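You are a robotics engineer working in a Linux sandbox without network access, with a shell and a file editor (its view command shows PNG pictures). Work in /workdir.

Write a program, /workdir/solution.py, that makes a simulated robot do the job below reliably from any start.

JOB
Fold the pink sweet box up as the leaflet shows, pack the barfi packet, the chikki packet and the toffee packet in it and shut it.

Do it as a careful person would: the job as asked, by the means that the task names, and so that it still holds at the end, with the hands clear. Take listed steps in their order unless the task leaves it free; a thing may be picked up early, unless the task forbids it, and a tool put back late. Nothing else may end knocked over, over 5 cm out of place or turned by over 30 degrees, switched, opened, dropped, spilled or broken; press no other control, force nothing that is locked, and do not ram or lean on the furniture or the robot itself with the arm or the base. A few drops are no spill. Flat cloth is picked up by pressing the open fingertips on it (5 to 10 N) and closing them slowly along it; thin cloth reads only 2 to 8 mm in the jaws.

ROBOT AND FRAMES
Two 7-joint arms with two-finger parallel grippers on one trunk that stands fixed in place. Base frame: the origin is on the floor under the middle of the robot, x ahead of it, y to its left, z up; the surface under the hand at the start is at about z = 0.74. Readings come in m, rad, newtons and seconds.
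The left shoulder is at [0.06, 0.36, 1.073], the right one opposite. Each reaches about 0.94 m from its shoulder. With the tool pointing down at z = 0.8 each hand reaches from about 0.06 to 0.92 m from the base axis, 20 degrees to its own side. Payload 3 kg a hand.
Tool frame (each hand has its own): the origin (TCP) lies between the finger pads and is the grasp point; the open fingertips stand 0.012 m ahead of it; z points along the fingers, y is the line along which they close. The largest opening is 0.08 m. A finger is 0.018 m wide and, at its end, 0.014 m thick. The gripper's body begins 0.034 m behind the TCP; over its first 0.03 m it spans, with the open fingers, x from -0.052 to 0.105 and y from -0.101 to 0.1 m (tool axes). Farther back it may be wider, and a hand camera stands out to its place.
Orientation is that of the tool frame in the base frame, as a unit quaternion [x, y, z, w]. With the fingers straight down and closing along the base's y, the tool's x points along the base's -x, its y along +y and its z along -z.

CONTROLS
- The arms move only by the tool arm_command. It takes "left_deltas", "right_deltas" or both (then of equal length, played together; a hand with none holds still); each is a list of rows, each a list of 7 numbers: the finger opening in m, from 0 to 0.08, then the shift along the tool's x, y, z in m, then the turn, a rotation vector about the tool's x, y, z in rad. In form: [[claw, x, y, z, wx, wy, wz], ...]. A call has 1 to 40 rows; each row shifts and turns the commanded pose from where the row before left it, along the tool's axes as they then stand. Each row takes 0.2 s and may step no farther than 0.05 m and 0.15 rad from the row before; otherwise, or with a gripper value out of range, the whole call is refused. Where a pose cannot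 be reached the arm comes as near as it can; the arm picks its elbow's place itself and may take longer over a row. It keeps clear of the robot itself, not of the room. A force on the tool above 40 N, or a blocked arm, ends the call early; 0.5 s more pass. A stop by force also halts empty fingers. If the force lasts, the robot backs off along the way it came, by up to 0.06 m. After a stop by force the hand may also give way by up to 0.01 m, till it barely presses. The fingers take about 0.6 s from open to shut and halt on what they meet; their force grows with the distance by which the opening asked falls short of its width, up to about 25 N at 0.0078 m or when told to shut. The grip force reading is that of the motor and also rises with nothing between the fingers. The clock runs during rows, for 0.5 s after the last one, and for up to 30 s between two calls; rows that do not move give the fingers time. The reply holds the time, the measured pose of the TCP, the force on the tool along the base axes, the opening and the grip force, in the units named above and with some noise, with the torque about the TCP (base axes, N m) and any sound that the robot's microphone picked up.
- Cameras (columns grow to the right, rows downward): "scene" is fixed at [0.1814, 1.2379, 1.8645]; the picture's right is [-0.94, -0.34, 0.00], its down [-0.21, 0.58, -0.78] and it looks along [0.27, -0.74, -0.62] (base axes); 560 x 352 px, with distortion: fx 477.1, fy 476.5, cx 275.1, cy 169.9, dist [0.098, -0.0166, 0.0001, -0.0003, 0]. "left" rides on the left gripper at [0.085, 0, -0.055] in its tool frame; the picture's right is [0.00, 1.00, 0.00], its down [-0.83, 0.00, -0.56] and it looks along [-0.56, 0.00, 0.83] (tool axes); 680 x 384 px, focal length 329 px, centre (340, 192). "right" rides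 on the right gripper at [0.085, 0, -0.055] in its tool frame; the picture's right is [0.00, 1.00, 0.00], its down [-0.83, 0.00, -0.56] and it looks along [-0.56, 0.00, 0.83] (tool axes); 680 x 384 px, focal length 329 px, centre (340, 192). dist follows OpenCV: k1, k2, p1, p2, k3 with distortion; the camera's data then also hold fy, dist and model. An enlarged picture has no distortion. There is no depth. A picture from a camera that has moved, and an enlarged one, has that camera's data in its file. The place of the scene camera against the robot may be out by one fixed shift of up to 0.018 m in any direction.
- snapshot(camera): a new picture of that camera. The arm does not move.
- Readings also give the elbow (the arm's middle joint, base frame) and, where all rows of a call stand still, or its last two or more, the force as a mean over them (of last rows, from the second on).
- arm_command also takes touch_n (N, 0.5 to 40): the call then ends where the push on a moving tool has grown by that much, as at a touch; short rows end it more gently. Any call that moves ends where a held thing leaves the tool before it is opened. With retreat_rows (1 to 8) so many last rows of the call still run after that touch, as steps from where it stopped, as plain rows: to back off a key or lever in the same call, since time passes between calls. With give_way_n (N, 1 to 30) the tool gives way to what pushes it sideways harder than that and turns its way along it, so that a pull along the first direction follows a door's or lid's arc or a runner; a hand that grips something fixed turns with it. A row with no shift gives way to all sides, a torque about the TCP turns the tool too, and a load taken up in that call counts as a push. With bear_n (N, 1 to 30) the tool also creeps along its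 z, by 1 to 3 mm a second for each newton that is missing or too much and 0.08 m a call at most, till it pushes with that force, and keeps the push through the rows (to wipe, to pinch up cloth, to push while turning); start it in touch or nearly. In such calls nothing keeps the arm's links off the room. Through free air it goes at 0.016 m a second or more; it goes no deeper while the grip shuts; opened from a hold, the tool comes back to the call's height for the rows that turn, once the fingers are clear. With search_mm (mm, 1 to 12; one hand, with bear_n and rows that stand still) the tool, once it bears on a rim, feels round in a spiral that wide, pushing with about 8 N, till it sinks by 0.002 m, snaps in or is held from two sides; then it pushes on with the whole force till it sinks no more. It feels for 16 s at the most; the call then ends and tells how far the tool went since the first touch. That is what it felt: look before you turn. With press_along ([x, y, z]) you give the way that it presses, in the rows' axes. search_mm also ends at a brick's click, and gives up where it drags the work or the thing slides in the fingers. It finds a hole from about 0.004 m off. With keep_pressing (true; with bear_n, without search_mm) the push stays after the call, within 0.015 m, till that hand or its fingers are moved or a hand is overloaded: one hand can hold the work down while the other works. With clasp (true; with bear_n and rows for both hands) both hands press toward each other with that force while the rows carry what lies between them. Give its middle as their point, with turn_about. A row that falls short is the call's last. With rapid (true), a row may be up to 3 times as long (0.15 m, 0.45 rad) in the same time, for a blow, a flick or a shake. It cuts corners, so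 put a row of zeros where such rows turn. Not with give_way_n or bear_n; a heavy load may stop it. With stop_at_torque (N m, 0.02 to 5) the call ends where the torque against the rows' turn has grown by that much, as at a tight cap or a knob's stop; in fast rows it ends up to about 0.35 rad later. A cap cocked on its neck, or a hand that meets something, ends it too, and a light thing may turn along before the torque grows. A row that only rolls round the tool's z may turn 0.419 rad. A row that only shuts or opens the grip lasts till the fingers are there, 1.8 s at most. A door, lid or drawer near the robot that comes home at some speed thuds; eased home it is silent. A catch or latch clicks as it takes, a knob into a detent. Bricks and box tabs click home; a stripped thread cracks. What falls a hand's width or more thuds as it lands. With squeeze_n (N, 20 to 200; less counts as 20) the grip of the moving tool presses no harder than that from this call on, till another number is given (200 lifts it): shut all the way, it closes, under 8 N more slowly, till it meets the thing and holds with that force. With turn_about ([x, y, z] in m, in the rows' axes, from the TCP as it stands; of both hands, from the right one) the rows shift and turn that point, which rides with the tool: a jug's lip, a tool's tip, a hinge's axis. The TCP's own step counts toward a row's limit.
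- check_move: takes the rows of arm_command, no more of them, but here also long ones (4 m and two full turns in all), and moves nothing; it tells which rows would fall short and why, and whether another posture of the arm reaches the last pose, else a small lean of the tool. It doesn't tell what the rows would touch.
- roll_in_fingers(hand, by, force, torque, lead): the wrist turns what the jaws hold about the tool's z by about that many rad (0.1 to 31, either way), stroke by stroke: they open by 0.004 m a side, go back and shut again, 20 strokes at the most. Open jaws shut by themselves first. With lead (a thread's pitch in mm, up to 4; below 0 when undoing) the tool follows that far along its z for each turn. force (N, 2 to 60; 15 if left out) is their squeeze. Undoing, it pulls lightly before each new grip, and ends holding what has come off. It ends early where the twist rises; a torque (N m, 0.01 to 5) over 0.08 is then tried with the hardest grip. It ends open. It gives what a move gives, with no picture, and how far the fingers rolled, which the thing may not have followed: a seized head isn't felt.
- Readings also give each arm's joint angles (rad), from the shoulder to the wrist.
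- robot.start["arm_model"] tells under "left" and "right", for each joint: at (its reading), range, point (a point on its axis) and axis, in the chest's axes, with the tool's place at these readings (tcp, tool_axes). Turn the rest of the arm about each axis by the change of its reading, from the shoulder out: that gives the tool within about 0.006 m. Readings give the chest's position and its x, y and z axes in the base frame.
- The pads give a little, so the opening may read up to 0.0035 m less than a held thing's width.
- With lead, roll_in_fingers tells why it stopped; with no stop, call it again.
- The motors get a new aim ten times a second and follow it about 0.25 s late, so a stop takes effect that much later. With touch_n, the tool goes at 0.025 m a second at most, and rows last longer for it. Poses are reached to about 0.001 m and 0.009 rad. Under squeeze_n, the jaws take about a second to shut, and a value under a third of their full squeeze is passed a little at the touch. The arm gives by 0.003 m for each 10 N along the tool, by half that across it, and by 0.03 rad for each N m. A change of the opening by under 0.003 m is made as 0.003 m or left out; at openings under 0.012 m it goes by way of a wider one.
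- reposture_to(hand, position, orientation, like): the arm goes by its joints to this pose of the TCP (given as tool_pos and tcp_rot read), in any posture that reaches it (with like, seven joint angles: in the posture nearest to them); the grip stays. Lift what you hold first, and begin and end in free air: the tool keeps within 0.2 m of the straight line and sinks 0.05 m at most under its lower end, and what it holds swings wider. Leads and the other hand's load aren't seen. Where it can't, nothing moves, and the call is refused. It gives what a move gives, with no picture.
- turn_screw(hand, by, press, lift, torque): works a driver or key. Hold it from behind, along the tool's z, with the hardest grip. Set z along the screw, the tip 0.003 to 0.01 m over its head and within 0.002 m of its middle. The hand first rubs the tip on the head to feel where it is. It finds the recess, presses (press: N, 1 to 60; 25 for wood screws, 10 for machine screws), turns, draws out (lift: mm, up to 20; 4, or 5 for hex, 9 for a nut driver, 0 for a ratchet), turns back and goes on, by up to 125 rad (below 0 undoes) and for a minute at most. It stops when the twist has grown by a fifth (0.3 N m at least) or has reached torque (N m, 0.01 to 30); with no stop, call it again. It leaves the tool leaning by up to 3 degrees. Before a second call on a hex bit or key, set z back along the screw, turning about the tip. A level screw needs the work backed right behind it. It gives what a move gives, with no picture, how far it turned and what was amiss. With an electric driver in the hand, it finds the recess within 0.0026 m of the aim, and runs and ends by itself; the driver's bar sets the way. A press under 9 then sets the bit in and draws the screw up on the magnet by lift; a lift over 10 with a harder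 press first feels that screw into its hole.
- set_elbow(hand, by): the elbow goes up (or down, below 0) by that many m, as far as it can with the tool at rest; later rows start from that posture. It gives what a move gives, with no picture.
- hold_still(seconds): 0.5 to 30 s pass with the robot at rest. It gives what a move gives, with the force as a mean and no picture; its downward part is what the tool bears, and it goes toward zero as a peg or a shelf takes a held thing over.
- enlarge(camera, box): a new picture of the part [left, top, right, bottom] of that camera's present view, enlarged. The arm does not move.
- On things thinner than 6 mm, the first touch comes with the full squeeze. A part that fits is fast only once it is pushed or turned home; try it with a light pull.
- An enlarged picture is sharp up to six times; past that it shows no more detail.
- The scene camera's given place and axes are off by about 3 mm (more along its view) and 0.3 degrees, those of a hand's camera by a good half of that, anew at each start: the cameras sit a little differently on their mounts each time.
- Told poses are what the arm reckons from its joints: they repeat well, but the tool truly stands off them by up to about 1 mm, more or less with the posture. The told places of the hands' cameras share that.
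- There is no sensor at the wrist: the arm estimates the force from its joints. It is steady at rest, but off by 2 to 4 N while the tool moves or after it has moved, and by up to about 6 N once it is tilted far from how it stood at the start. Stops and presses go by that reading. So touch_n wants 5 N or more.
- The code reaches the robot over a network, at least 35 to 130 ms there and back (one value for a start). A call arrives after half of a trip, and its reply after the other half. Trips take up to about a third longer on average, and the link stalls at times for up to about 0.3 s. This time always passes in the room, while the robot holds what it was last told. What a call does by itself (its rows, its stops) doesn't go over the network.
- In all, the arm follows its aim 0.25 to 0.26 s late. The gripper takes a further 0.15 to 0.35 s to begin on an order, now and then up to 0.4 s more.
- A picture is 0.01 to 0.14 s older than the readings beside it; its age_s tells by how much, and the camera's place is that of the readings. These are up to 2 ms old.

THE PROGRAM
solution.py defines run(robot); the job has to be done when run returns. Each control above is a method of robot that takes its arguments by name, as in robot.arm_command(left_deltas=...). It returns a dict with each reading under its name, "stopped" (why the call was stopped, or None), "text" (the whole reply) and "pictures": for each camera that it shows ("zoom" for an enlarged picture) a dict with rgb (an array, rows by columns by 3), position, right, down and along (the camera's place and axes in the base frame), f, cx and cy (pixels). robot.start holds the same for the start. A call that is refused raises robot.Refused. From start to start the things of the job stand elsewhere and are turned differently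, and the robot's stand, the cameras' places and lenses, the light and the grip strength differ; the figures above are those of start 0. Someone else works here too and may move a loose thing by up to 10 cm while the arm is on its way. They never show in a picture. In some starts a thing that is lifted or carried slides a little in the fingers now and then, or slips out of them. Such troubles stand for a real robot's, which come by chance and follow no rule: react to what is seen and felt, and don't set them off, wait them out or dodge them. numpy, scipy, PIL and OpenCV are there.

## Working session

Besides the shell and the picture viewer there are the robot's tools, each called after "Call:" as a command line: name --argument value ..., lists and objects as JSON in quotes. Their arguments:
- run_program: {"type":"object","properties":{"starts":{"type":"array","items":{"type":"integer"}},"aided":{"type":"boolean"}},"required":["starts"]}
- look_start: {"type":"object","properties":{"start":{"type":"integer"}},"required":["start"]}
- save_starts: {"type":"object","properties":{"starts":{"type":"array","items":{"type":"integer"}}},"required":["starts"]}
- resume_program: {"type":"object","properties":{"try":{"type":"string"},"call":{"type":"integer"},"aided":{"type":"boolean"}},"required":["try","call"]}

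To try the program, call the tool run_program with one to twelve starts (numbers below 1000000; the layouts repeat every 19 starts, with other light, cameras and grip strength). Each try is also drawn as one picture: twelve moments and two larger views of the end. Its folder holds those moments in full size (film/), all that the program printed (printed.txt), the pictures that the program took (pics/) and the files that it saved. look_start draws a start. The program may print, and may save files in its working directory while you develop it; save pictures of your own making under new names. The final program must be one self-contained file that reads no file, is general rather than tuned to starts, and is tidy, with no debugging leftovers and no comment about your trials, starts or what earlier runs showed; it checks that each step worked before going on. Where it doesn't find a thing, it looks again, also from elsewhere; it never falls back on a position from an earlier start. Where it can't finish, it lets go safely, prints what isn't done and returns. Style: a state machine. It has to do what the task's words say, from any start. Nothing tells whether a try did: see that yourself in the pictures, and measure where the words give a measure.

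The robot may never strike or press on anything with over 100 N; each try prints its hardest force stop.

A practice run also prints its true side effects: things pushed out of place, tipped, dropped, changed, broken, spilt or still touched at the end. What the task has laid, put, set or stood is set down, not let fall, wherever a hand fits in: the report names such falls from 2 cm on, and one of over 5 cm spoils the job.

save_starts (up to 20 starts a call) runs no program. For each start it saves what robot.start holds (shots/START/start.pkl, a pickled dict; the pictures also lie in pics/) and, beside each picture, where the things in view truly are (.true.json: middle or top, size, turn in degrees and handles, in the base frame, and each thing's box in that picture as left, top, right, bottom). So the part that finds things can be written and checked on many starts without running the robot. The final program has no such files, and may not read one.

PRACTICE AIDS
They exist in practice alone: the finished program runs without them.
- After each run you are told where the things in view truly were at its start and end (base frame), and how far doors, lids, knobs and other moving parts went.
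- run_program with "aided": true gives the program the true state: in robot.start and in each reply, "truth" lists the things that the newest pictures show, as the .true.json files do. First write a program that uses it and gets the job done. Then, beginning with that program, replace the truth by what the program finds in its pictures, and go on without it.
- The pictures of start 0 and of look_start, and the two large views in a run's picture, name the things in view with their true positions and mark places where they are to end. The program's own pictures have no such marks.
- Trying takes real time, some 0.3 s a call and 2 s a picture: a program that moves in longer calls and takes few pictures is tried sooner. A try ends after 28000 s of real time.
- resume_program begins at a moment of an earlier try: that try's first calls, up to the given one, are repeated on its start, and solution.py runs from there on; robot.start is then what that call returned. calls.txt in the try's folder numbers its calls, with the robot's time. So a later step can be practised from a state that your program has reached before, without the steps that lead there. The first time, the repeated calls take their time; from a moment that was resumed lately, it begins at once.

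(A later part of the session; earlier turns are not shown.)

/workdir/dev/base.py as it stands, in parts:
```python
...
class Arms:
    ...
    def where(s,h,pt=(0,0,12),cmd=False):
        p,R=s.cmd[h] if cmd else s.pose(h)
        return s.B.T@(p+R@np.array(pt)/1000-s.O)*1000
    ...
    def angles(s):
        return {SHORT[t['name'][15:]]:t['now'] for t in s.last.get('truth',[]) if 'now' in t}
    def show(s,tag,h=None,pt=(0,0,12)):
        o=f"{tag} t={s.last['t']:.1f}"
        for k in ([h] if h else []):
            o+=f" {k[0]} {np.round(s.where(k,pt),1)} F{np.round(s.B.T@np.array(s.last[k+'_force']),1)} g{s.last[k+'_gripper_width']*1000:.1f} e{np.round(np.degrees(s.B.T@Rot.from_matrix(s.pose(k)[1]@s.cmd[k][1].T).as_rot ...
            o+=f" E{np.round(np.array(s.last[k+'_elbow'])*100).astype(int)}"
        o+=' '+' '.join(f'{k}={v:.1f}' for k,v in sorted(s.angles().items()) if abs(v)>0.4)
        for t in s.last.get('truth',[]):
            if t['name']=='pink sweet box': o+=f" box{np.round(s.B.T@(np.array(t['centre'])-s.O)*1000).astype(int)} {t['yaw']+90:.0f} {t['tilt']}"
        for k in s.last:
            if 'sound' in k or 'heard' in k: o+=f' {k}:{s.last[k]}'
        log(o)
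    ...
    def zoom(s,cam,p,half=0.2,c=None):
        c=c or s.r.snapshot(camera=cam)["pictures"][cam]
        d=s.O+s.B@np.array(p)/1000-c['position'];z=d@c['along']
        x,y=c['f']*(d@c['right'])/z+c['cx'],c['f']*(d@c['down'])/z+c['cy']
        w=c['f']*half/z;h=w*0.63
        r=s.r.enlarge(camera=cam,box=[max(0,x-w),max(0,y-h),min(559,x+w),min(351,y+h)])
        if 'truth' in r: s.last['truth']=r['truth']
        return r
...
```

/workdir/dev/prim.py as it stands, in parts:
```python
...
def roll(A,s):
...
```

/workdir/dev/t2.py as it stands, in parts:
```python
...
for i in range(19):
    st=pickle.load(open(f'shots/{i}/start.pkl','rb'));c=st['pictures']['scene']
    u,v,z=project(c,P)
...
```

View /workdir/pics/m.png

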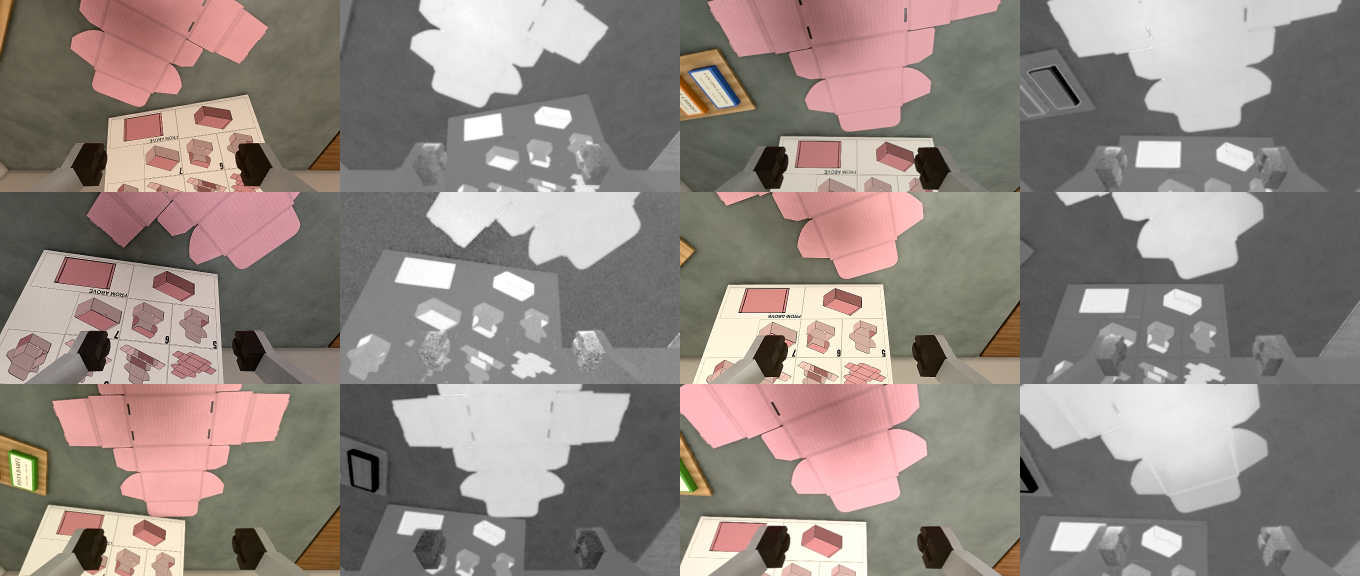

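```bash
mkdir -p /workdir/src; cd /workdir; cat > src/a_model.py <<'E'
"""Fold a roll-end tuck-top box from its flat blank, pack three packets and shut it.

Lengths are in mm and angles in degrees. The box frame has its origin on the table under
the middle of the box's floor, u toward the lid, v to the left and z up. A side is +1 for
left and -1 for right, both for the box's parts and for the hands.
"""
import cv2
import numpy as np
from scipy.spatial.transform import Rotation

LEFT, RIGHT = 1, -1
NAME = {LEFT: "left", RIGHT: "right"}
U, V, Z = np.eye(3)


class Failed(Exception):
    """A step cannot be done."""


# ---------------------------------------------------------------- geometry

def sin(a):
    return np.sin(np.radians(a))


def cos(a):
    return np.cos(np.radians(a))


def vec(*values):
    return np.array(values, float)


def turn(axis, angle=1.0):
    return Rotation.from_rotvec(np.asarray(axis, float) * angle, degrees=True).as_matrix()


def tilt(R, toward, angle):
    """Lean the wrist toward a level direction."""
    return turn(np.cross(Z, toward), angle) @ R


def facing(azimuth, lean_u=0.0, lean_v=0.0):
    """Fingers down, the camera on the side of the azimuth, the wrist leaning along u and v."""
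    return turn((-lean_v, lean_u, 0)) @ turn(Z, azimuth + 180) @ np.diag([-1.0, 1.0, -1.0])


# ---------------------------------------------------------------- the box

HALF_CARD = 1.4
HINGE_U, EAR_V, WALL_V = 54.0, 90.0, 93.3
RIM_Z, LID_LENGTH = 72.4, 104.7


def blank_panels():
    """name: (parent, point on the hinge, hinge axis, outline on the flat blank)"""
    def rectangle(u0, u1, v0, v1):
        return [(u0, v0), (u1, v0), (u1, v1), (u0, v1)]

    notch = [(-124.4 + 11 * sin(a), 11 * cos(a)) for a in range(0, 181, 45)]
    flap = [(229.7, 77), (274, 77), (288, 71), (294, 57)]
    ear = [(57, 90), (122.3, 90), (120.8, 115), (106.2, 139.5), (61, 139.5), (57, 135.5)]
    inner = [(51, 171.1), (48, 239.3), (39, 239.3), (37, 242.5), (20, 242.5), (18, 239.3)]
    wing = [(127, 82.2), (131, 97), (136, 107), (147, 122), (158, 133), (172, 143.3),
            (200, 143.3), (223, 82.2)]
    panels = {
        "floor": (None, (0, 0), U, rectangle(-54, 54, -93.3, 93.3)),
        "front": ("floor", (-54, 0), V, [(-54, -90), (-54, 90), (-124.4, 90), *notch, (-124.4, -90)]),
        "back": ("floor", (54, 0), -V, rectangle(54, 125, -90, 90)),
        "lid": ("back", (125, 0), -V, rectangle(125, 229.7, -82.5, 82.5)),
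        "flap": ("lid", (229.7, 0), -V, flap + [(u, -v) for u, v in flap[::-1]]),
    }
    for side, name in NAME.items():
        for part, parent, outline in (
                ("front ear", "front", [(-u, v) for u, v in ear]),
                ("back ear", "back", ear),
                ("outer wall", "floor", rectangle(-55.5, 55.5, 93.3, 164.2)),
                ("wall top", f"{name} outer wall", rectangle(-55.5, 55.5, 164.2, 171.1)),
                ("inner wall", f"{name} wall top", inner + [(-u, v) for u, v in inner[::-1]]),
                ("wing", "lid", wing)):
            panels[f"{name} {part}"] = (parent, (0, side * outline[0][1]), side * U,
                                        [(u, side * v) for u, v in outline])
    return panels


PANELS = blank_panels()
HINGES = list(PANELS)[1:]


class Box:
    """Where the box stands and how far each of its creases is folded."""

    def __init__(self, origin, yaw, angles=None):
        self.origin, self.yaw = np.array(origin, float), float(yaw)
        self.angles = dict(angles or dict.fromkeys(HINGES, 0.0))
        self.axes = turn(Z, yaw)

    def placed(self, x, y, yaw):
        return Box((x, y, self.origin[2]), yaw, self.angles)

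    def folded(self, angles):
        return Box(self.origin, self.yaw, {**self.angles, **angles})

    def to_base(self, p):
        return self.origin + np.asarray(p, float) @ self.axes.T

    def from_base(self, p):
        return (np.asarray(p, float) - self.origin) @ self.axes

    def frames(self):
        """For each panel, the turn and shift from the flat blank to the base frame."""
        frames = {"floor": (self.axes, self.origin + HALF_CARD * Z)}
        for name in HINGES:
            parent, point, axis, _ = PANELS[name]
            R0, t0 = frames[parent]
            R, p = turn(axis, self.angles[name]), vec(*point, 0)
            frames[name] = (R0 @ R, R0 @ (p - R @ p) + t0)
        return tuple(np.array(x) for x in zip(*frames.values()))

E
cat > src/c_vision.py <<'E'

# ---------------------------------------------------------------- vision

class Picture:
    """A hand camera's picture; mount is the camera's offset (mm) and turn on its bracket."""

    def __init__(self, data, mount=np.zeros(6), hands=()):
        self.rgb = cv2.GaussianBlur(data["rgb"].astype(np.float32), (0, 0), 0.7)
        self.size = vec(*self.rgb.shape[1::-1])
        self.focal, self.centre = data["f"], vec(data["cx"], data["cy"]) - 0.5
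        self.told = (1000 * np.array(data["position"]),
                     np.array([data["right"], data["down"], data["along"]]))
        self.hands = hands
        self.remount(mount)
        r, g, b = cv2.split(self.rgb)
        light, magenta = r + g + b + 30, np.minimum(r + b - 2 * g, r - g)
        self.layers = np.dstack([light, magenta, np.clip((magenta / light - 0.025) / 0.04, 0, 1)])

    def remount(self, mount):
        position, axes = self.told
        self.position, self.axes = position + mount[:3] @ axes, turn(mount[3:]) @ axes

    def project(self, points):
        q = (points - self.position) @ self.axes.T
        return self.centre + self.focal * q[..., :2] / np.maximum(q[..., 2:], 1)

    def on_level(self, pixels, z):
        """Where the rays through these pixels meet a level plane."""
        rays = np.insert((pixels - self.centre) / self.focal, 2, 1, axis=-1) @ self.axes
        return self.position + rays * (z - self.position[2]) / np.minimum(rays[..., 2:], -1e-3)

    def shows(self, points, margin=4):
        """Which points lie within the picture and are not hidden by a hand."""
        pixels = self.project(points)
        seen = ((pixels > margin) & (pixels < self.size - margin)).all(-1)
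        for tcp, R, blocks in self.hands:
            start = (self.position - tcp) @ R
            rays = (points - self.position) @ R + 1e-9
            for block in blocks:
                a, b = (block[:, 0] - start) / rays, (block[:, 1] - start) / rays
                enter, leave = np.minimum(a, b).max(-1), np.maximum(a, b).min(-1)
                seen &= ~((enter < leave) & (enter > 0) & (enter < 1))
        return seen

    def sample(self, pixels, image=None):
        xy = pixels.reshape(-1, pixels.shape[-2], 2).astype(np.float32)
        image = self.layers if image is None else image
        values = cv2.remap(image, xy, None, cv2.INTER_LINEAR, borderMode=cv2.BORDER_REPLICATE)
        return values.reshape(pixels.shape[:-1] + image.shape[2:])

    def card_edges(self, pixels, normals, reach):
        """Along each normal: how far off the clearest edge of pink card is, and how clear."""
        steps = np.arange(-reach - 2.5, reach + 2.6, 0.5)
        light, magenta, pink = np.moveaxis(
            self.sample(pixels[:, None] + normals[:, None] * steps[:, None]), -1, 0)
        inside, outside = slice(2, -6), slice(6, -2)
        total = light[:, inside] + light[:, outside]
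        hue = (magenta[:, inside] - magenta[:, outside]) / total / 0.025
        shade = np.abs(light[:, inside] - light[:, outside]) / total / 0.12
        return best_peaks(np.maximum(hue, shade) * pink[:, :-8], steps[4:-4], reach)


def best_peaks(response, steps, reach):
    """In each row the place and height of the best peak, near ones being preferred."""
    before, middle, after = response[:, :-2], response[:, 1:-1], response[:, 2:]
    worth = np.tanh(middle) * (1 - 0.4 * np.abs(steps[1:-1]) / reach)
    worth[(middle < before) | (middle < after)] = 0
    best = np.arange(len(worth)), worth.argmax(1)
    bend = np.maximum(2 * middle[best] - before[best] - after[best], 1e-6)
    fine = np.clip((after[best] - before[best]) / bend / 2, -0.5, 0.5)
    return steps[1:-1][best[1]] + fine / 2, np.minimum(middle[best], 1) * (worth[best] > 0)


def least_squares_step(pixels_at, x, normals, offsets, weights, prior, spread):
    """One Gauss-Newton step that moves outline pixels along their normals onto found edges."""
    here = pixels_at(x)
    J = np.array([((pixels_at(x + 0.01 * e) - here) * normals).sum(1) / 0.01
                  for e in np.eye(len(x))]).T
    A = (J.T * weights) @ J + np.diag(spread ** -2.0)
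    return x + np.linalg.solve(A, (J.T * weights) @ offsets + (prior - x) / spread ** 2)


class Card:
    """Points on the outlines and faces of the panels, to compare a box with a picture."""

    GRID_ZERO = vec(130, 250)

    def __init__(self):
        edges, faces = [], []
        self.masks = np.zeros((len(PANELS), 500, 430), np.uint8)
        for i, (_, point, axis, outline) in enumerate(PANELS.values()):
            corners = np.array(outline, float)
            cv2.fillPoly(self.masks[i], [np.round(corners + self.GRID_ZERO).astype(np.int32)], 1)
            way = np.sign(cv2.contourArea(corners.astype(np.float32), True))
            for a, b in zip(corners, np.roll(corners, -1, 0)):
                length = np.linalg.norm(b - a)
                along, count = (b - a) / length, max(1, round(length / 6))
                for p in a + np.outer(np.arange(count) + 0.5, b - a) / count:
                    edges.append((i, *p, 0, way * along[1], -way * along[0], 0, self.crease(i, p)))
            core = cv2.erode(self.masks[i], np.ones((9, 9), np.uint8))[::12, ::12]
            faces += [(i, *(p * 12 - self.GRID_ZERO), 0) for p in np.argwhere(core)[:, ::-1]]
        edges, faces = np.array(edges), np.array(faces)
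        self.edge_panel, self.edge_point = edges[:, 0].astype(int), edges[:, 1:4]
        self.edge_out, self.edge_crease = edges[:, 4:7], edges[:, 7].astype(int)
        self.face_panel, self.face_point = faces[:, 0].astype(int), faces[:, 1:]

    @staticmethod
    def crease(panel, p):
        """Number of the panel whose hinge runs through this outline point; 0 on a cut edge."""
        for k, (name, (parent, _, _, outline)) in enumerate(PANELS.items()):
            if parent and list(PANELS)[panel] in (name, parent):
                other = outline if k != panel else PANELS[parent][3]
                if cv2.pointPolygonTest(np.float32(other), tuple(p), True) > -0.6:
                    return k
        return 0

    @staticmethod
    def place(frames, panel, points):
        return np.einsum("nij,nj->ni", frames[0][panel], points) + frames[1][panel]

    def visible(self, frames, picture, panel, points):
        """The points on the face that is turned to the camera, and which of them it sees."""
        R, t = frames
        eye = np.einsum("kji,kj->ki", R, picture.position - t)
        points = points + np.outer(np.sign(eye[panel, 2]) * HALF_CARD, Z)
        world = self.place(frames, panel, points)
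        local = (world - t[:, None]) @ R
        face = (np.sign(eye[:, 2]) * HALF_CARD)[:, None]
        share = (face - local[..., 2]) / (eye[:, 2:] - local[..., 2] + 1e-9)
        hit = local[..., :2] + share[..., None] * (eye[:, None, :2] - local[..., :2])
        cell = np.clip(np.round(hit + self.GRID_ZERO), 0, (429, 499)).astype(int)
        covered = self.masks[np.arange(len(R))[:, None], cell[..., 1], cell[..., 0]] > 0
        return points, ~(covered & (share > 0.003) & (share < 1)).any(0) & picture.shows(world)

    def outline(self, box, picture):
        """The visible outline: panels, points on them, pixels, outward normals and weights."""
        frames, panel = box.frames(), self.edge_panel
        points, seen = self.visible(frames, picture, panel, self.edge_point)
        pixels, inward, along = (picture.project(self.place(frames, panel, points + step))
                                 for step in (0, -self.edge_out, np.cross(Z, self.edge_out)))
        normals = (along - pixels)[:, ::-1] * (1, -1)
        length = np.linalg.norm(normals, axis=1) + 1e-9
        depth = ((pixels - inward) * normals).sum(1) / length
        normals *= (np.sign(depth) / length)[:, None]
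        bend = np.abs([90, *box.angles.values()])[self.edge_crease]
        weights = np.where(self.edge_crease, 0.4, 1) * np.minimum(length, 1)
        keep = seen & (np.abs(depth) > 0.12) & (bend > 35)
        return panel[keep], points[keep], pixels[keep], normals[keep], weights[keep]

    def faces(self, box, picture):
        frames = box.frames()
        points, seen = self.visible(frames, picture, self.face_panel, self.face_point)
        return self.place(frames, self.face_panel, points)[seen]

    def evidence(self, box, picture):
        """How much of the picture speaks for this box, and the share of its outline found."""
        _, _, pixels, normals, weights = self.outline(box, picture)
        faces = self.faces(box, picture)
        if len(pixels) < 10 or len(faces) < 10:
            return 0.0, 0.0
        found = picture.card_edges(pixels, normals, 1.5)[1] @ weights
        not_pink = (1 - picture.sample(picture.project(faces))[:, 2]).sum()
        return found - 0.3 * weights.sum() - 0.7 * not_pink, found / weights.sum()

    def edge_offsets(self, box, picture, reach):
        panel, points, pixels, normals, weights = self.outline(box, picture)
        if len(pixels) < 10:
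            return panel, points, normals, 0 * weights, 0 * weights
        offsets, clear = picture.card_edges(pixels, normals, reach)
        return panel, points, normals, offsets, 0.5 * weights * clear ** 2 / (1 + (3 * offsets / reach) ** 2)

    def refine(self, box, picture, loose, reaches=(8, 6, 4, 3, 2, 2)):
        """Fit the box's place, and its creases within their spreads, to the picture's edges."""
        def build(x):
            return box.placed(*x[:3]).folded(dict(zip(loose, x[3:])))

        x = prior = vec(*box.origin[:2], box.yaw, *(box.angles[name] for name in loose))
        for reach in reaches:
            panel, points, *found = self.edge_offsets(build(x), picture, reach)
            x = least_squares_step(
                lambda y: picture.project(self.place(build(y).frames(), panel, points)),
                x, *found, prior, vec(10, 10, 5, *loose.values()))
        return build(x)

    def scan(self, box, picture, name, low, high):
        """The fold of one crease that suits the picture best."""
        return max((box.folded({name: a}) for a in np.arange(low, high + 1, 2.0)),
                   key=lambda b: self.evidence(b, picture)[0])

    def search(self, box, picture, shift, swing):
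        """Places near the box's own at which its faces best cover what is pink."""
        faces = box.from_base(self.faces(box, picture))
        faces = faces[::max(1, len(faces) // 150)]
        if not len(faces):
            return []
        pink = cv2.GaussianBlur(picture.layers[..., 2], (0, 0), 3)
        pink[[0, -1]] = pink[:, [0, -1]] = 0.6
        steps = np.arange(-shift, shift + 1, 7.0)
        origins = box.origin + np.stack(np.meshgrid(steps, steps, 0), -1).reshape(-1, 3)
        ranked = []
        for yaw in box.yaw + np.arange(-swing, swing + 1, 4.0):
            points = origins[:, None] + faces @ turn(Z, yaw).T
            cover = picture.sample(picture.project(points), pink).mean(1)
            ranked += [(cover[i], *origins[i, :2], yaw) for i in np.argsort(cover)[-12:]]
        places = []
        for _, *place in sorted(ranked, reverse=True):
            if len(places) < 6 and all(np.abs(np.subtract(place, p) * (1, 1, 2)).max() > 12 for p in places):
                places.append(place)
        return [box.placed(*place) for place in places]

    def calibrate(self, box, views):
        """From (side, picture) views of the flat blank: its place and both cameras' mounts."""
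        def build(x):
            mounts = {LEFT: x[4:10], RIGHT: x[10:]}
            for side, picture in views:
                picture.remount(mounts[side])
            return Box(x[:3], x[3], box.angles), mounts

        def pixels_at(x):
            frames = build(x)[0].frames()
            return np.vstack([picture.project(self.place(frames, *edges[:2]))
                              for (_, picture), edges in zip(views, found)])

        x = prior = vec(*box.origin, box.yaw, *np.zeros(12))
        spread = vec(20, 20, 4, 5, *2 * [1.2, 1.2, 1.8, 0.15, 0.15, 0.15])
        for reach in (8, 6, 4, 3, 2, 2):
            found = [self.edge_offsets(build(x)[0], picture, reach) for _, picture in views]
            normals, offsets, weights = (np.concatenate([f[k] for f in found]) for k in (2, 3, 4))
            x = least_squares_step(pixels_at, x, normals, offsets, 0.1 * weights, prior, spread)
        return build(x)

E
cat > dev/v.py <<'E'
import json,pickle,time,sys
exec(open('/workdir/src/a_model.py').read()+open('/workdir/src/c_vision.py').read())
np.set_printoptions(suppress=True,precision=2,linewidth=160)
CARD=Card()
def load(p):
    d=json.load(open(p+'.json')); d['rgb']=cv2.imread(p+'.png')[...,::-1]
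    for k in ('position','right','down','along'): d[k]=np.array(d[k])
    return d
def overlay(box,pic,raw,k=2):
    im=cv2.resize(np.ascontiguousarray(raw[...,::-1]),None,fx=k,fy=k,interpolation=cv2.INTER_CUBIC)
    _,_,px,n,w=CARD.outline(box,pic)
    if len(px):
        off,cl=pic.card_edges(px,n,1.5)
        for p,c,ww in zip(px,cl,w): cv2.circle(im,tuple(np.round(((p+.5)*k-.5)*8).astype(int)),10,(0,255,0) if c>.5 else (255,60,0),-1,cv2.LINE_AA,3)
    return im
E
cat > dev/q2.py <<'E'
exec(open('dev/v.py').read())
O=[]
for i in range(19):
    st=pickle.load(open(f'shots/{i}/start.pkl','rb')); d=st['pictures']['left']; pic=Picture(d)
    t=[t for c in ('scene','left') for t in json.load(open(f'shots/{i}/pics/000_{c}.true.json'))['things'] if t['name']=='pink sweet box'][0]
    b=Box((*(1000*np.array(t['centre'][:2])),740),t['yaw']+90); t0=time.time()
    r=CARD.refine(b,pic,{}); t1=time.time()
    r2,m=CARD.calibrate(r,[(LEFT,pic)])
    print(i,r.origin-b.origin,round(r.yaw-b.yaw,2),np.array(CARD.evidence(r2,pic)),r2.origin-b.origin,m[LEFT],round(t1-t0,2))
    pa,pt,n,off,w=CARD.edge_offsets(r2,pic,3)
    O.append((pa,pt,off,w))
    if i==1: cv2.imwrite('pics/m.png',overlay(r2,pic,d['rgb']))
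pickle.dump(O,open('/tmp/O.pkl','wb'))
E
python dev/q2.py
```

```text
0 [1.34 3.17 0.  ] 0.25 [140.88   0.98] [1.22 3.11 0.37] [ 0.   -0.02  0.06  0.01  0.    0.  ] 0.02
1 [0.61 2.38 0.  ] 0.28 [112.19   0.98] [-2.25  2.3   3.98] [ 0.   -0.19  0.68 -0.01 -0.   -0.  ] 0.02
2 [ 2.4  -0.56  0.  ] 0.14 [141.01   0.98] [ 1.54 -1.14  1.75] [ 0.   -0.09  0.3   0.01 -0.   -0.  ] 0.02
3 [-0.88  2.21  0.  ] -0.3 [88.47  1.  ] [-1.45  2.44  0.99] [-0.   -0.05  0.17 -0.   -0.   -0.  ] 0.02
4 [ 4.16 -1.28  0.  ] -0.12 [139.41   0.97] [2.12 1.55 4.03] [-0.01 -0.2   0.68 -0.02  0.01  0.  ] 0.02
5 [ 1.76 -0.25  0.  ] -0.06 [54.13  1.  ] [ 1.15 -0.48  1.63] [ 0.   -0.08  0.27 -0.    0.    0.  ] 0.02
6 [ 0.26 -1.71  0.  ] -0.58 [165.52   0.98] [-1.15 -1.9   3.01] [ 0.   -0.15  0.51 -0.01 -0.01 -0.  ] 0.02
7 [2.55 2.3  0.  ] 0.39 [197.6    0.95] [1.94 2.95 1.36] [-0.   -0.07  0.23 -0.03 -0.   -0.  ] 0.02
8 [-1.08  2.88  0.  ] 0.33 [118.36   0.98] [-1.13  3.03  0.24] [-0.   -0.01  0.04  0.   -0.01 -0.  ] 0.02
9 [-0.38  1.45  0.  ] -0.06 [101.2    0.99] [-0.33  1.46 -0.13] [ 0.    0.01 -0.02  0.    0.    0.  ] 0.02
10 [-0.08  0.03  0.  ] -0.12 [114.28   0.99] [-1.34 -0.15  2.52] [ 0.   -0.12  0.43 -0.01 -0.   -0.  ] 0.02
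11 [ 1.27 -1.17  0.  ] 0.43 [127.79   0.97] [ 0.08 -1.51  3.28] [ 0.   -0.16  0.55 -0.02  0.    0.  ] 0.02
12 [2.02 1.74 0.  ] 0.28 [51.76  1.  ] [1.59 1.98 1.28] [-0.   -0.06  0.22 -0.   -0.   -0.  ] 0.02
13 [ 0.78 -0.85  0.  ] 0.13 [82.4   0.98] [-0.15 -1.1   1.97] [ 0.   -0.1   0.33 -0.    0.    0.  ] 0.02
14 [0.62 0.21 0.  ] 0.38 [172.55   0.97] [-0.12 -1.15  3.13] [ 0.   -0.16  0.53 -0.01 -0.   -0.  ] 0.02
15 [-1.95 -1.08  0.  ] -0.07 [123.63   0.99] [-2.48 -0.72  1.45] [-0.   -0.07  0.25 -0.01 -0.   -0.  ] 0.02
16 [0.32 2.61 0.  ] -0.45 [113.88   0.96] [-2.37  4.    3.  ] [-0.   -0.14  0.51 -0.02  0.01  0.  ] 0.02
17 [2.03 0.77 0.  ] 0.5 [84.92  0.95] [1.89 1.05 0.48] [-0.   -0.02  0.08 -0.   -0.01 -0.01] 0.02
18 [2.69 1.29 0.  ] -0.09 [94.93  0.97] [2.54 1.56 0.76] [-0.   -0.04  0.13 -0.   -0.01 -0.  ] 0.02
```

View /workdir/pics/m.png

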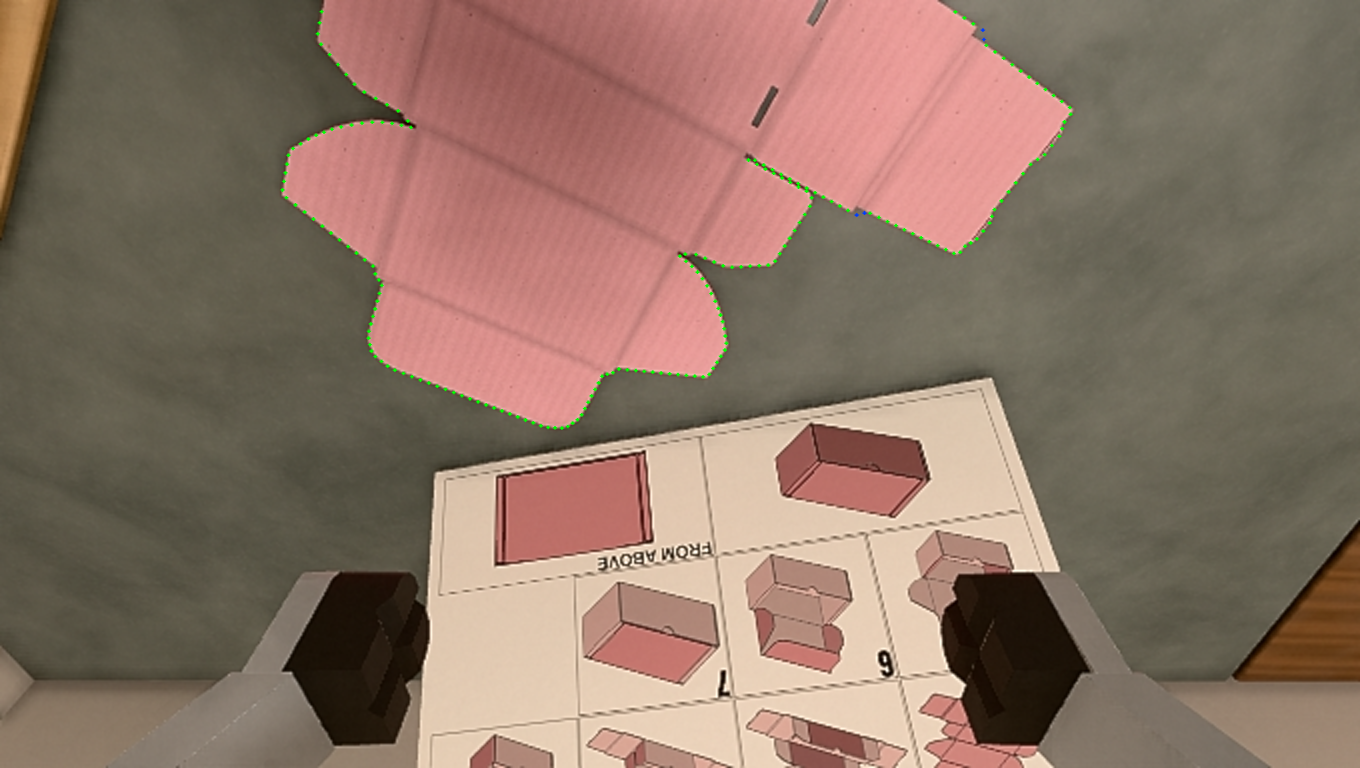

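```bash
cd /workdir; cat > dev/q3.py <<'E'
exec(open('dev/v.py').read())
def st(**k):
    M={'F':'front','B':'back','L':'lid','T':'flap'}
    for s,n in (('l','left'),('r','right')): M.update({s+'fe':n+' front ear',s+'be':n+' back ear',s+'o':n+' outer wall',s+'t':n+' wall top',s+'i':n+' inner wall',s+'w':n+' wing'})
    return {M[a]:v for a,v in k.items()}
tray=dict(F=90,B=90,lfe=89.5,lbe=89.5,rfe=89.5,rbe=89.5,lo=90,ro=90,lt=90,rt=90,li=90,ri=90)
cases=[('runs/035_start0/pics/325_right',(583.5,149.5,0),st(**tray,lw=91,rw=88,L=-66,T=71)),
('runs/035_start0/pics/382_right',(577,148,-2),st(**tray,lw=91,rw=88,L=-64,T=71)),
('runs/030_start0/pics/164_right',(585,150,0),st(F=85,B=85,lfe=87,lbe=87,rfe=87,rbe=87)),
('runs/031_start0/pics/208_right',(585,150,0),st(**{**tray,'lo':0,'lt':0,'li':0})),
('runs/036_start0/pics/440_right',(563,148,4),st(**tray,lw=91,rw=89,L=91,T=88)),
('runs/031_start0/pics/248_left',(585,150,0),st(**tray))]
I=[]
for f,p,a in cases:
    d=load(f); pic=Picture(d); b=Box((p[0],p[1],740),p[2]).folded(a); t0=time.time()
    r=CARD.refine(b,pic,{k:3 for k in a}); t1=time.time()
    print(f,r.origin-b.origin,round(r.yaw-b.yaw,2),np.array(CARD.evidence(r,pic)),{k:round(r.angles[k]-a[k],1) for k in a if abs(r.angles[k]-a[k])>1},round(t1-t0,2))
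    I.append(overlay(r,pic,d['rgb'],1))
cv2.imwrite('pics/m.png',np.vstack([np.hstack(I[k:k+2]) for k in (0,2,4)]))
E
python dev/q3.py
```

```text
runs/035_start0/pics/325_right [ 1.52 -2.02  0.  ] -0.24 [113.53   0.92] {} 0.05
runs/035_start0/pics/382_right [-1.82 -1.34  0.  ] 0.35 [31.98  0.82] {'right wing': np.float64(1.2), 'flap': np.float64(1.4)} 0.04
runs/030_start0/pics/164_right [0.19 2.31 0.  ] -0.02 [67.09  0.73] {'front': np.float64(5.4), 'back': np.float64(3.0), 'left back ear': np.float64(1.2), 'right front ear': np.float64(1.1)} 0.03
runs/031_start0/pics/208_right [-0.3   1.94  0.  ] -0.07 [-17.25   0.66] {'front': np.float64(-1.1), 'back': np.float64(-1.2), 'left front ear': np.float64(-1.9), 'left back ear': np.float64(-2.7)} 0.04
runs/036_start0/pics/440_right [1.69 1.02 0.  ] -0.76 [5.7  0.56] {'back': np.float64(1.8)} 0.04
runs/031_start0/pics/248_left [0.52 2.11 0.  ] -0.14 [33.82  0.77] {'left outer wall': np.float64(1.1)} 0.04
```

View /workdir/pics/m.png

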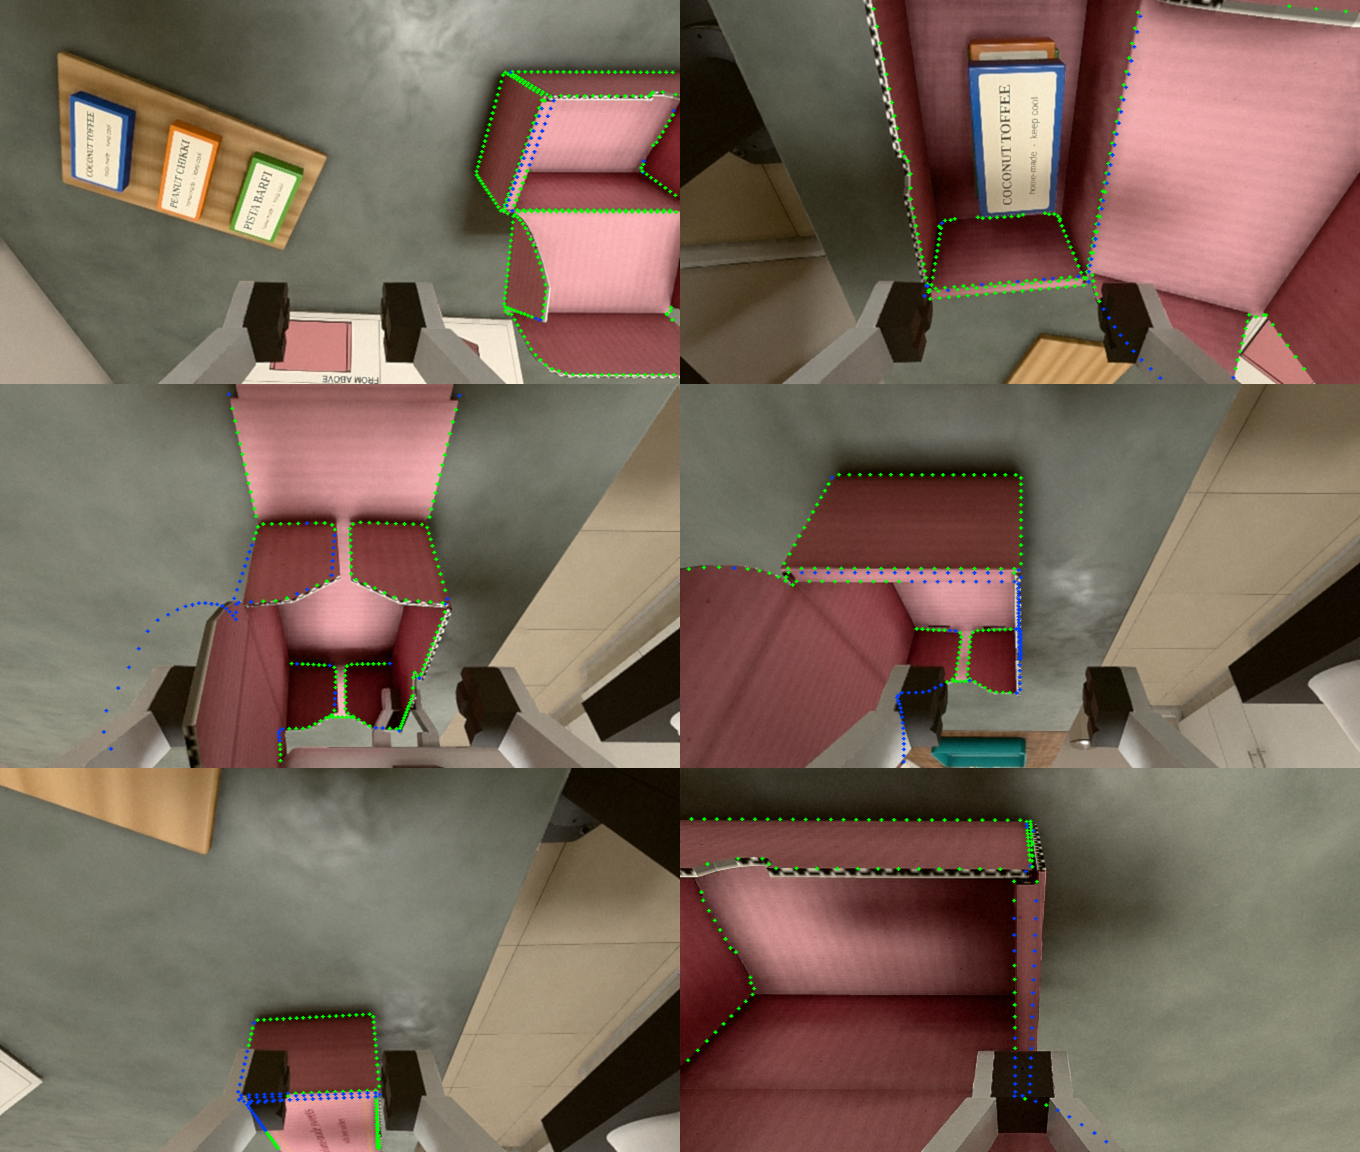

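```bash
cd /workdir; for r in 018 022 023 024; do echo "== $r"; sed -n '/^def run(robot)/,$p' runs/${r}_start0/solution.py | head -14; done; cat runs/018_start0/log.txt | cut -c1-170 | head -24; sed -E 's/ (l|r)(o|t|i)=[-0-9.]+//g' runs/025_start0/log.txt | cut -c1-170 | head -30
```

```text
== 018
def run(robot):
    A=Arms(robot); true_frame(A)
    RH=ori(-90,(0,-15))
    A.run({'right':[(*A.W((60,-50,100),RH),0.08)],'left':[(*A.W((-150,60,120),ori(90)),0.08)]})
    hold(A,'right',(60,-50,5),RH,27,pre=(2,0))
    edge_lift(A,'left',(-54,40),(-1,0),70.4,ori(90),N=10)
    rise(A,'right',30); true_frame(A)
    hold(A,'right',(135,-55,5),RH,25,top=25)
    fold(A,'left',(-54,50),(-1,0),70.4,ori(90),max(8,A.angles()['F']),142)
    rise(A,'left',120); A.snap('scene'); true_frame(A)
    front_ear(A,1)
    rise(A,'right',30); A.snap('scene'); true_frame(A)
    hold(A,'right',(75,-50,5),RH,25,top=25)
    A.go('left',(0,250,150),ori(180))
== 022
def run(robot):
    A=Arms(robot); A.setbox(0.5691,0.1417,-11.28); A.grip['left']=0.08; A.grip['right']=0.08
    rise(A,'left',130); rise(A,'right',130)
    pt=(9,40,0); RL=ori(180,(0,45))
    A.path('left',[((100,220,160),RL),((250,135,80),RL)],0.08,pt=pt)
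    grip_front(A,-1,N=0)
    for a in (10,16,20,24):
        A.go('right',*about((-55.4,0),-a,(-55,-62,46.5),ori(-90,(0,-18))),ang=0.04); A.snap('left'); A.show(f'tilt{a}','right'); log(flapz(A))
== 023
def run(robot):
    A=Arms(robot); A.setbox(0.5691,0.1417,-11.28); A.grip['left']=0.08; A.grip['right']=0.08
    rise(A,'left',130); rise(A,'right',130)
    A.go('left',(-20,230,160),ori(180,(0,20)))
    raise_back(A,(0.535,0.15,0))
== 024
def run(robot):
    A=Arms(robot); A.setbox(0.5691,0.1417,-11.28); A.grip['left']=0.08; A.grip['right']=0.08
    rise(A,'left',130); rise(A,'right',130)
    A.go('left',(-20,230,160),ori(180,(0,20)))
    raise_back(A,(0.535,0.15,0))
    overfold_back(A)
frame 0.5691 0.1418 -10.68 12
  >> stopped in row 4 (right hand): the force on the tool changed by as much as was asked; the commanded pose now lies on the row's line, as far along as the tool got
hold t=9.2 r [ 59.4 -50.1   4.8] F[ 0.8 -2.  25. ] g80.0 e[0 0 0]  box[0 0 1] -11 0
 in t=14.0 l [-123.   40.    1.] F[-8.9 -1.4  2.3] g78.3 e[0 0 0]  box[0 0 1] -11 0
 up t=16.8 l [-103.3   40.    50.4] F[ 0.7 -0.2  2. ] g80.0 e[0 0 0] F=13.6 box[2 1 1] -11 0
 rel t=18.1 l [-133.7   40.    55.5] F[0.6 1.9 1.2] g80.0 e[0 0 0] F=13.6 box[2 1 1] -11 0
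frame 0.569 0.1417 -11.31 10
  >> stopped in row 4 (right hand): the force on the tool changed by as much as was asked; the commanded pose now lies on the row's line, as far along as the tool got
hold t=24.9 r [135.  -54.5   4.9] F[ 0.6 -0.2 23.2] g79.8 e[0 0 0] F=13.6 box[0 0 2] -11 0
 over t=31.4 l [-9.4 50.4 40.7] F[-6.6  0.2  7.6] g78.5 e[0 0 0] F=139.4 lfe=-4.1 rfe=-4.1 box[0 0 2] -11 0
 dwell t=39.0 l [-8.7 50.3 39.6] F[-4.3  0.2  5.3] g79.0 e[0 0 0] F=141.1 lfe=-9.6 rfe=-9.6 box[0 0 2] -11 0
 back t=41.8 l [-70.5  50.6  94.5] F[0.4 1.5 0.2] g80.0 e[0 0 0] F=82.9 lfe=-1.0 box[0 0 2] -11 0
frame 0.5691 0.1417 -11.28 11
 swept t=48.5 l [-49.8  83.   38. ] F[-2.3  6.6  6.3] g59.5 e[0 0 1] F=137.6 lfe=-4.3 li=0.6 lt=1.0 rbe=1.4 rw=1.4 box[ 9 -5  1] -13 0
 shut t=50.7 l [-44.8  66.9  36.2] F[-1.1  3.3  1.4] g23.2 e[0 0 0] F=128.2 lfe=-0.9 li=0.6 lt=1.0 rbe=1.4 rw=1.4 box[ 8 -5  2] -13 0
 dwell t=58.2 l [-44.8  66.9  36.2] F[-1.1  3.4  1.6] g23.2 e[0 0 0] F=128.1 lfe=-0.9 li=0.6 lt=1.0 rbe=1.4 rw=1.4 box[ 8 -5  2] -13 0
 open t=62.0 l [-25.9 120.7  36.4] F[-2.3 -1.9  2.9] g69.8 e[0 0 0] F=132.7 li=0.6 lt=0.9 rbe=1.4 rw=1.3 box[25 13  2] -24 0
 off t=63.4 l [-25.5 120.9  99.4] F[ 0.   1.4 -0.2] g70.0 e[0 0 0] F=83.2 lfe=1.1 lt=0.9 rbe=1.4 rw=1.3 box[25 13  2] -24 0
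frame 0.5928 0.1504 -23.98 11
  >> stopped in row 4 (right hand): the force on the tool changed by as much as was asked; the commanded pose now lies on the row's line, as far along as the tool got
hold t=70.1 r [ 75.9 -50.    4.9] F[ 1.8 -0.7 23.4] g80.0 e[0 0 0] F=83.0 lfe=1.1 lt=0.9 rbe=1.4 rfe=-1.3 rw=1.3 box[0 1 2] -24 0
 in t=77.9 l [ -0.8 240.1   0.8] F[1.8 7.4 1.4] g79.0 e[0 0 0] F=83.0 li=0.7 lt=0.9 rbe=1.4 rfe=-1.3 rw=1.3 box[0 0 2] -24 0
 up t=80.6 l [ -0.9 224.7  48.9] F[0.4 4.1 0.8] g79.3 e[0 0 0] F=83.0 li=14.8 lo=2.6 lt=22.6 rbe=1.4 rfe=-1.3 rw=1.3 box[0 0 2] -24 0
 rel t=82.1 l [ -0.7 253.4  54. ] F[0.8 1.  0.2] g80.0 e[0 0 0] F=83.0 li=-1.2 lt=4.3 rbe=1.4 rfe=-1.3 rw=1.3 box[0 0 2] -24 0
 grip t=52.8 r [-54.9 -61.7  46.4] F[1.5 0.6 0.9] g3.0 e[0 0 0] F=90.3 lfe=-1.0 rfe=-1.0 box[ 0 -1  1] -11 0
inclined t=60.9 l [255.1 109.7  21.8] F[0.2 0.9 0.8] g80.0 e[0 0 0] B=1.8 F=87.5 L=1.8 lfe=-1.0 box[ 35  -1 157] 0 34
[257.   0.  18.]
under t=62.7 l [247.8  76.6  21.8] F[-0.9  1.9 -1.1] g80.0 e[0 0 0] B=1.8 F=87.6 L=2.0 T=0.9 lfe=-1.0 box[ 36  -2 156] -1 34
down t=67.6 r [-54.8 -61.5  47. ] F[-0.1  1.   1.4] g3.0 e[0 0 0] B=2.4 F=99.7 L=2.0 T=0.9 lfe=-1.0 box[-1 -1 11] 0 10
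[254.  -1.  70.]
  >> stopped in row 4 (right hand): the force on the tool changed by as much as was asked; the commanded pose now lies on the row's line, as far along as the tool got
hold t=79.0 r [-18.4 -69.2   4.5] F[ 1.7  1.  17.1] g0.0 e[ 0 -1  0] B=12.6 F=82.5 L=9.0 T=1.5 lfe=-1.0 rbe=1.4 box[ 1 -2  1] 0 0
  >> the right wrist leant on something, up to 5 N
up t=83.0 l [  4.6  77.  197.5] F[4.4 2.5 5. ] g79.0 e[0 0 0] B=91.3 F=82.1 L=12.0 T=2.7 lfe=-1.0 rbe=1.4 rw=-16.2 box[-10  -4   1] 8 0
dwell t=87.5 l [  4.6  77.2 197.4] F[3.8 2.3 5. ] g79.0 e[0 0 0] B=91.3 F=82.1 L=12.0 T=2.7 lfe=-1.0 rbe=1.4 rw=-16.1 box[-10  -4   1] 8 0
back t=90.2 l [171.   75.9 165.6] F[ 0.2  2.  -1. ] g80.0 e[0 0 0] B=49.6 F=82.1 L=1.4 T=1.6 lfe=-1.0 rbe=1.4 rw=-4.7 box[-10  -4   1] 8 0
off t=93.7 l [131.4 228.1 269.9] F[0.2 2.2 0.1] g80.0 e[0 0 0] B=44.8 F=82.1 L=0.8 T=1.4 lfe=-1.0 rbe=1.4 rw=-4.6 box[-10  -4   1] 8 0
  >> stopped in row 4 (right hand): the force on the tool changed by as much as was asked; the commanded pose now lies on the row's line, as far along as the tool got
hold t=105.2 r [   0.6 -199.3    1.4] F[-1.4 -1.3 24.7] g79.3 e[ 0 -1  0] B=44.5 F=82.1 L=0.8 T=1.4 lfe=-1.0 rbe=1.4 rw=-4.6 box[-11  -4   2] 8 0
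behind t=109.1 l [215.8  15.  178.9] F[1.  2.4 0.5] g0.0 e[0 0 0] B=44.5 F=82.1 L=0.8 T=1.4 rbe=1.4 rw=-4.6 box[-11  -4   2] 8 0
over t=114.1 l [-56.   14.4 190.3] F[1.6 0.7 0.9] g0.0 e[0 0 0] B=44.5 F=82.1 L=0.8 T=1.4 lfe=-1.0 rbe=1.4 rw=-4.6 box[-11  -4   2] 8 0
slid t=117.2 l [17.6 14.9 46.4] F[-0.2  1.1  0.9] g0.0 e[0 0 0] B=33.5 F=82.1 T=1.3 lfe=-1.0 rbe=1.4 rw=-4.6 box[-11  -4   2] 8 0
press135 t=118.1 l [14.5 15.5 43.2] F[0.1 0.4 1.4] g0.0 e[0 0 0] B=33.3 F=82.1 T=1.3 lfe=-1.0 rbe=1.4 rw=-4.6 box[-11  -4   2] 8 0
press140 t=119.1 l [11.1 14.7 40.3] F[2.7 0.4 0.4] g0.0 e[0 0 0] B=32.9 F=82.1 lfe=-1.0 rbe=1.4 rw=-4.6 box[-11  -4   2] 8 0
press144 t=120.0 l [ 8.8 15.3 36.8] F[ 1.   1.4 -0.5] g0.0 e[0 0 0] B=32.2 F=82.1 lfe=-1.0 rbe=1.4 rw=-4.6 box[-11  -4   2] 8 0
dwell t=127.6 l [ 8.8 15.3 36.8] F[ 1.2  1.2 -0.6] g0.0 e[0 0 0] B=32.2 F=82.1 lfe=-1.0 rbe=1.4 rw=-4.6 box[-11  -4   2] 8 0
back t=132.6 l [120.3  13.8 208.7] F[0.4 0.6 1.7] g0.0 e[0 1 0] B=32.9 F=82.1 T=1.3 lfe=-1.0 rbe=1.4 rw=-4.6 box[-11  -4   2] 8 0
off t=133.6 l [131.3  14.5 269.2] F[0.2 0.1 0.6] g0.0 e[0 1 0] B=32.9 F=82.1 T=1.3 rbe=1.4 rw=-4.6 box[-11  -4   2] 8 0
```

```bash
cd /workdir; python - <<'E'
import pickle,numpy as np,cv2,json
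T=[];S_=set()
for i in range(19):
    for c in ('scene','right'):
        for t in json.load(open(f'shots/{i}/pics/000_{c}.true.json'))['things']:
            if 'packet' in t['name']: S_.add((t['name'],tuple(t['size'])))
print(S_)
for i in (0,1,2,9,10,11,14,15,17):
    st=pickle.load(open(f'shots/{i}/start.pkl','rb')); c=st['pictures']['right']; im=c['rgb'].astype('f4')
    b=cv2.GaussianBlur(im,(0,0),0.7); R,G,B=b.transpose(2,0,1); S=R+G+B+30
    g=np.minimum(G-R,G-B)/S; bl=np.minimum(B-R,B-G)/S; o=np.minimum(R-B,3*(R-G))/S
    m=np.dstack([np.clip(bl/0.15,0,1),np.clip(g/0.15,0,1),np.clip((o-0.25)/0.25,0,1)])*255
    T.append(np.hstack([c['rgb'][:260,120:560,::-1],m[:260,120:560].astype('u1')]))
cv2.imwrite('pics/m.png',cv2.resize(np.vstack([np.hstack(T[k:k+3]) for k in (0,3,6)]),None,fx=0.6,fy=0.6,interpolation=cv2.INTER_AREA))
E
```

```text
{('barfi packet', (0.105, 0.054, 0.016)), ('chikki packet', (0.11, 0.046, 0.016)), ('toffee packet', (0.095, 0.05, 0.016))}
```

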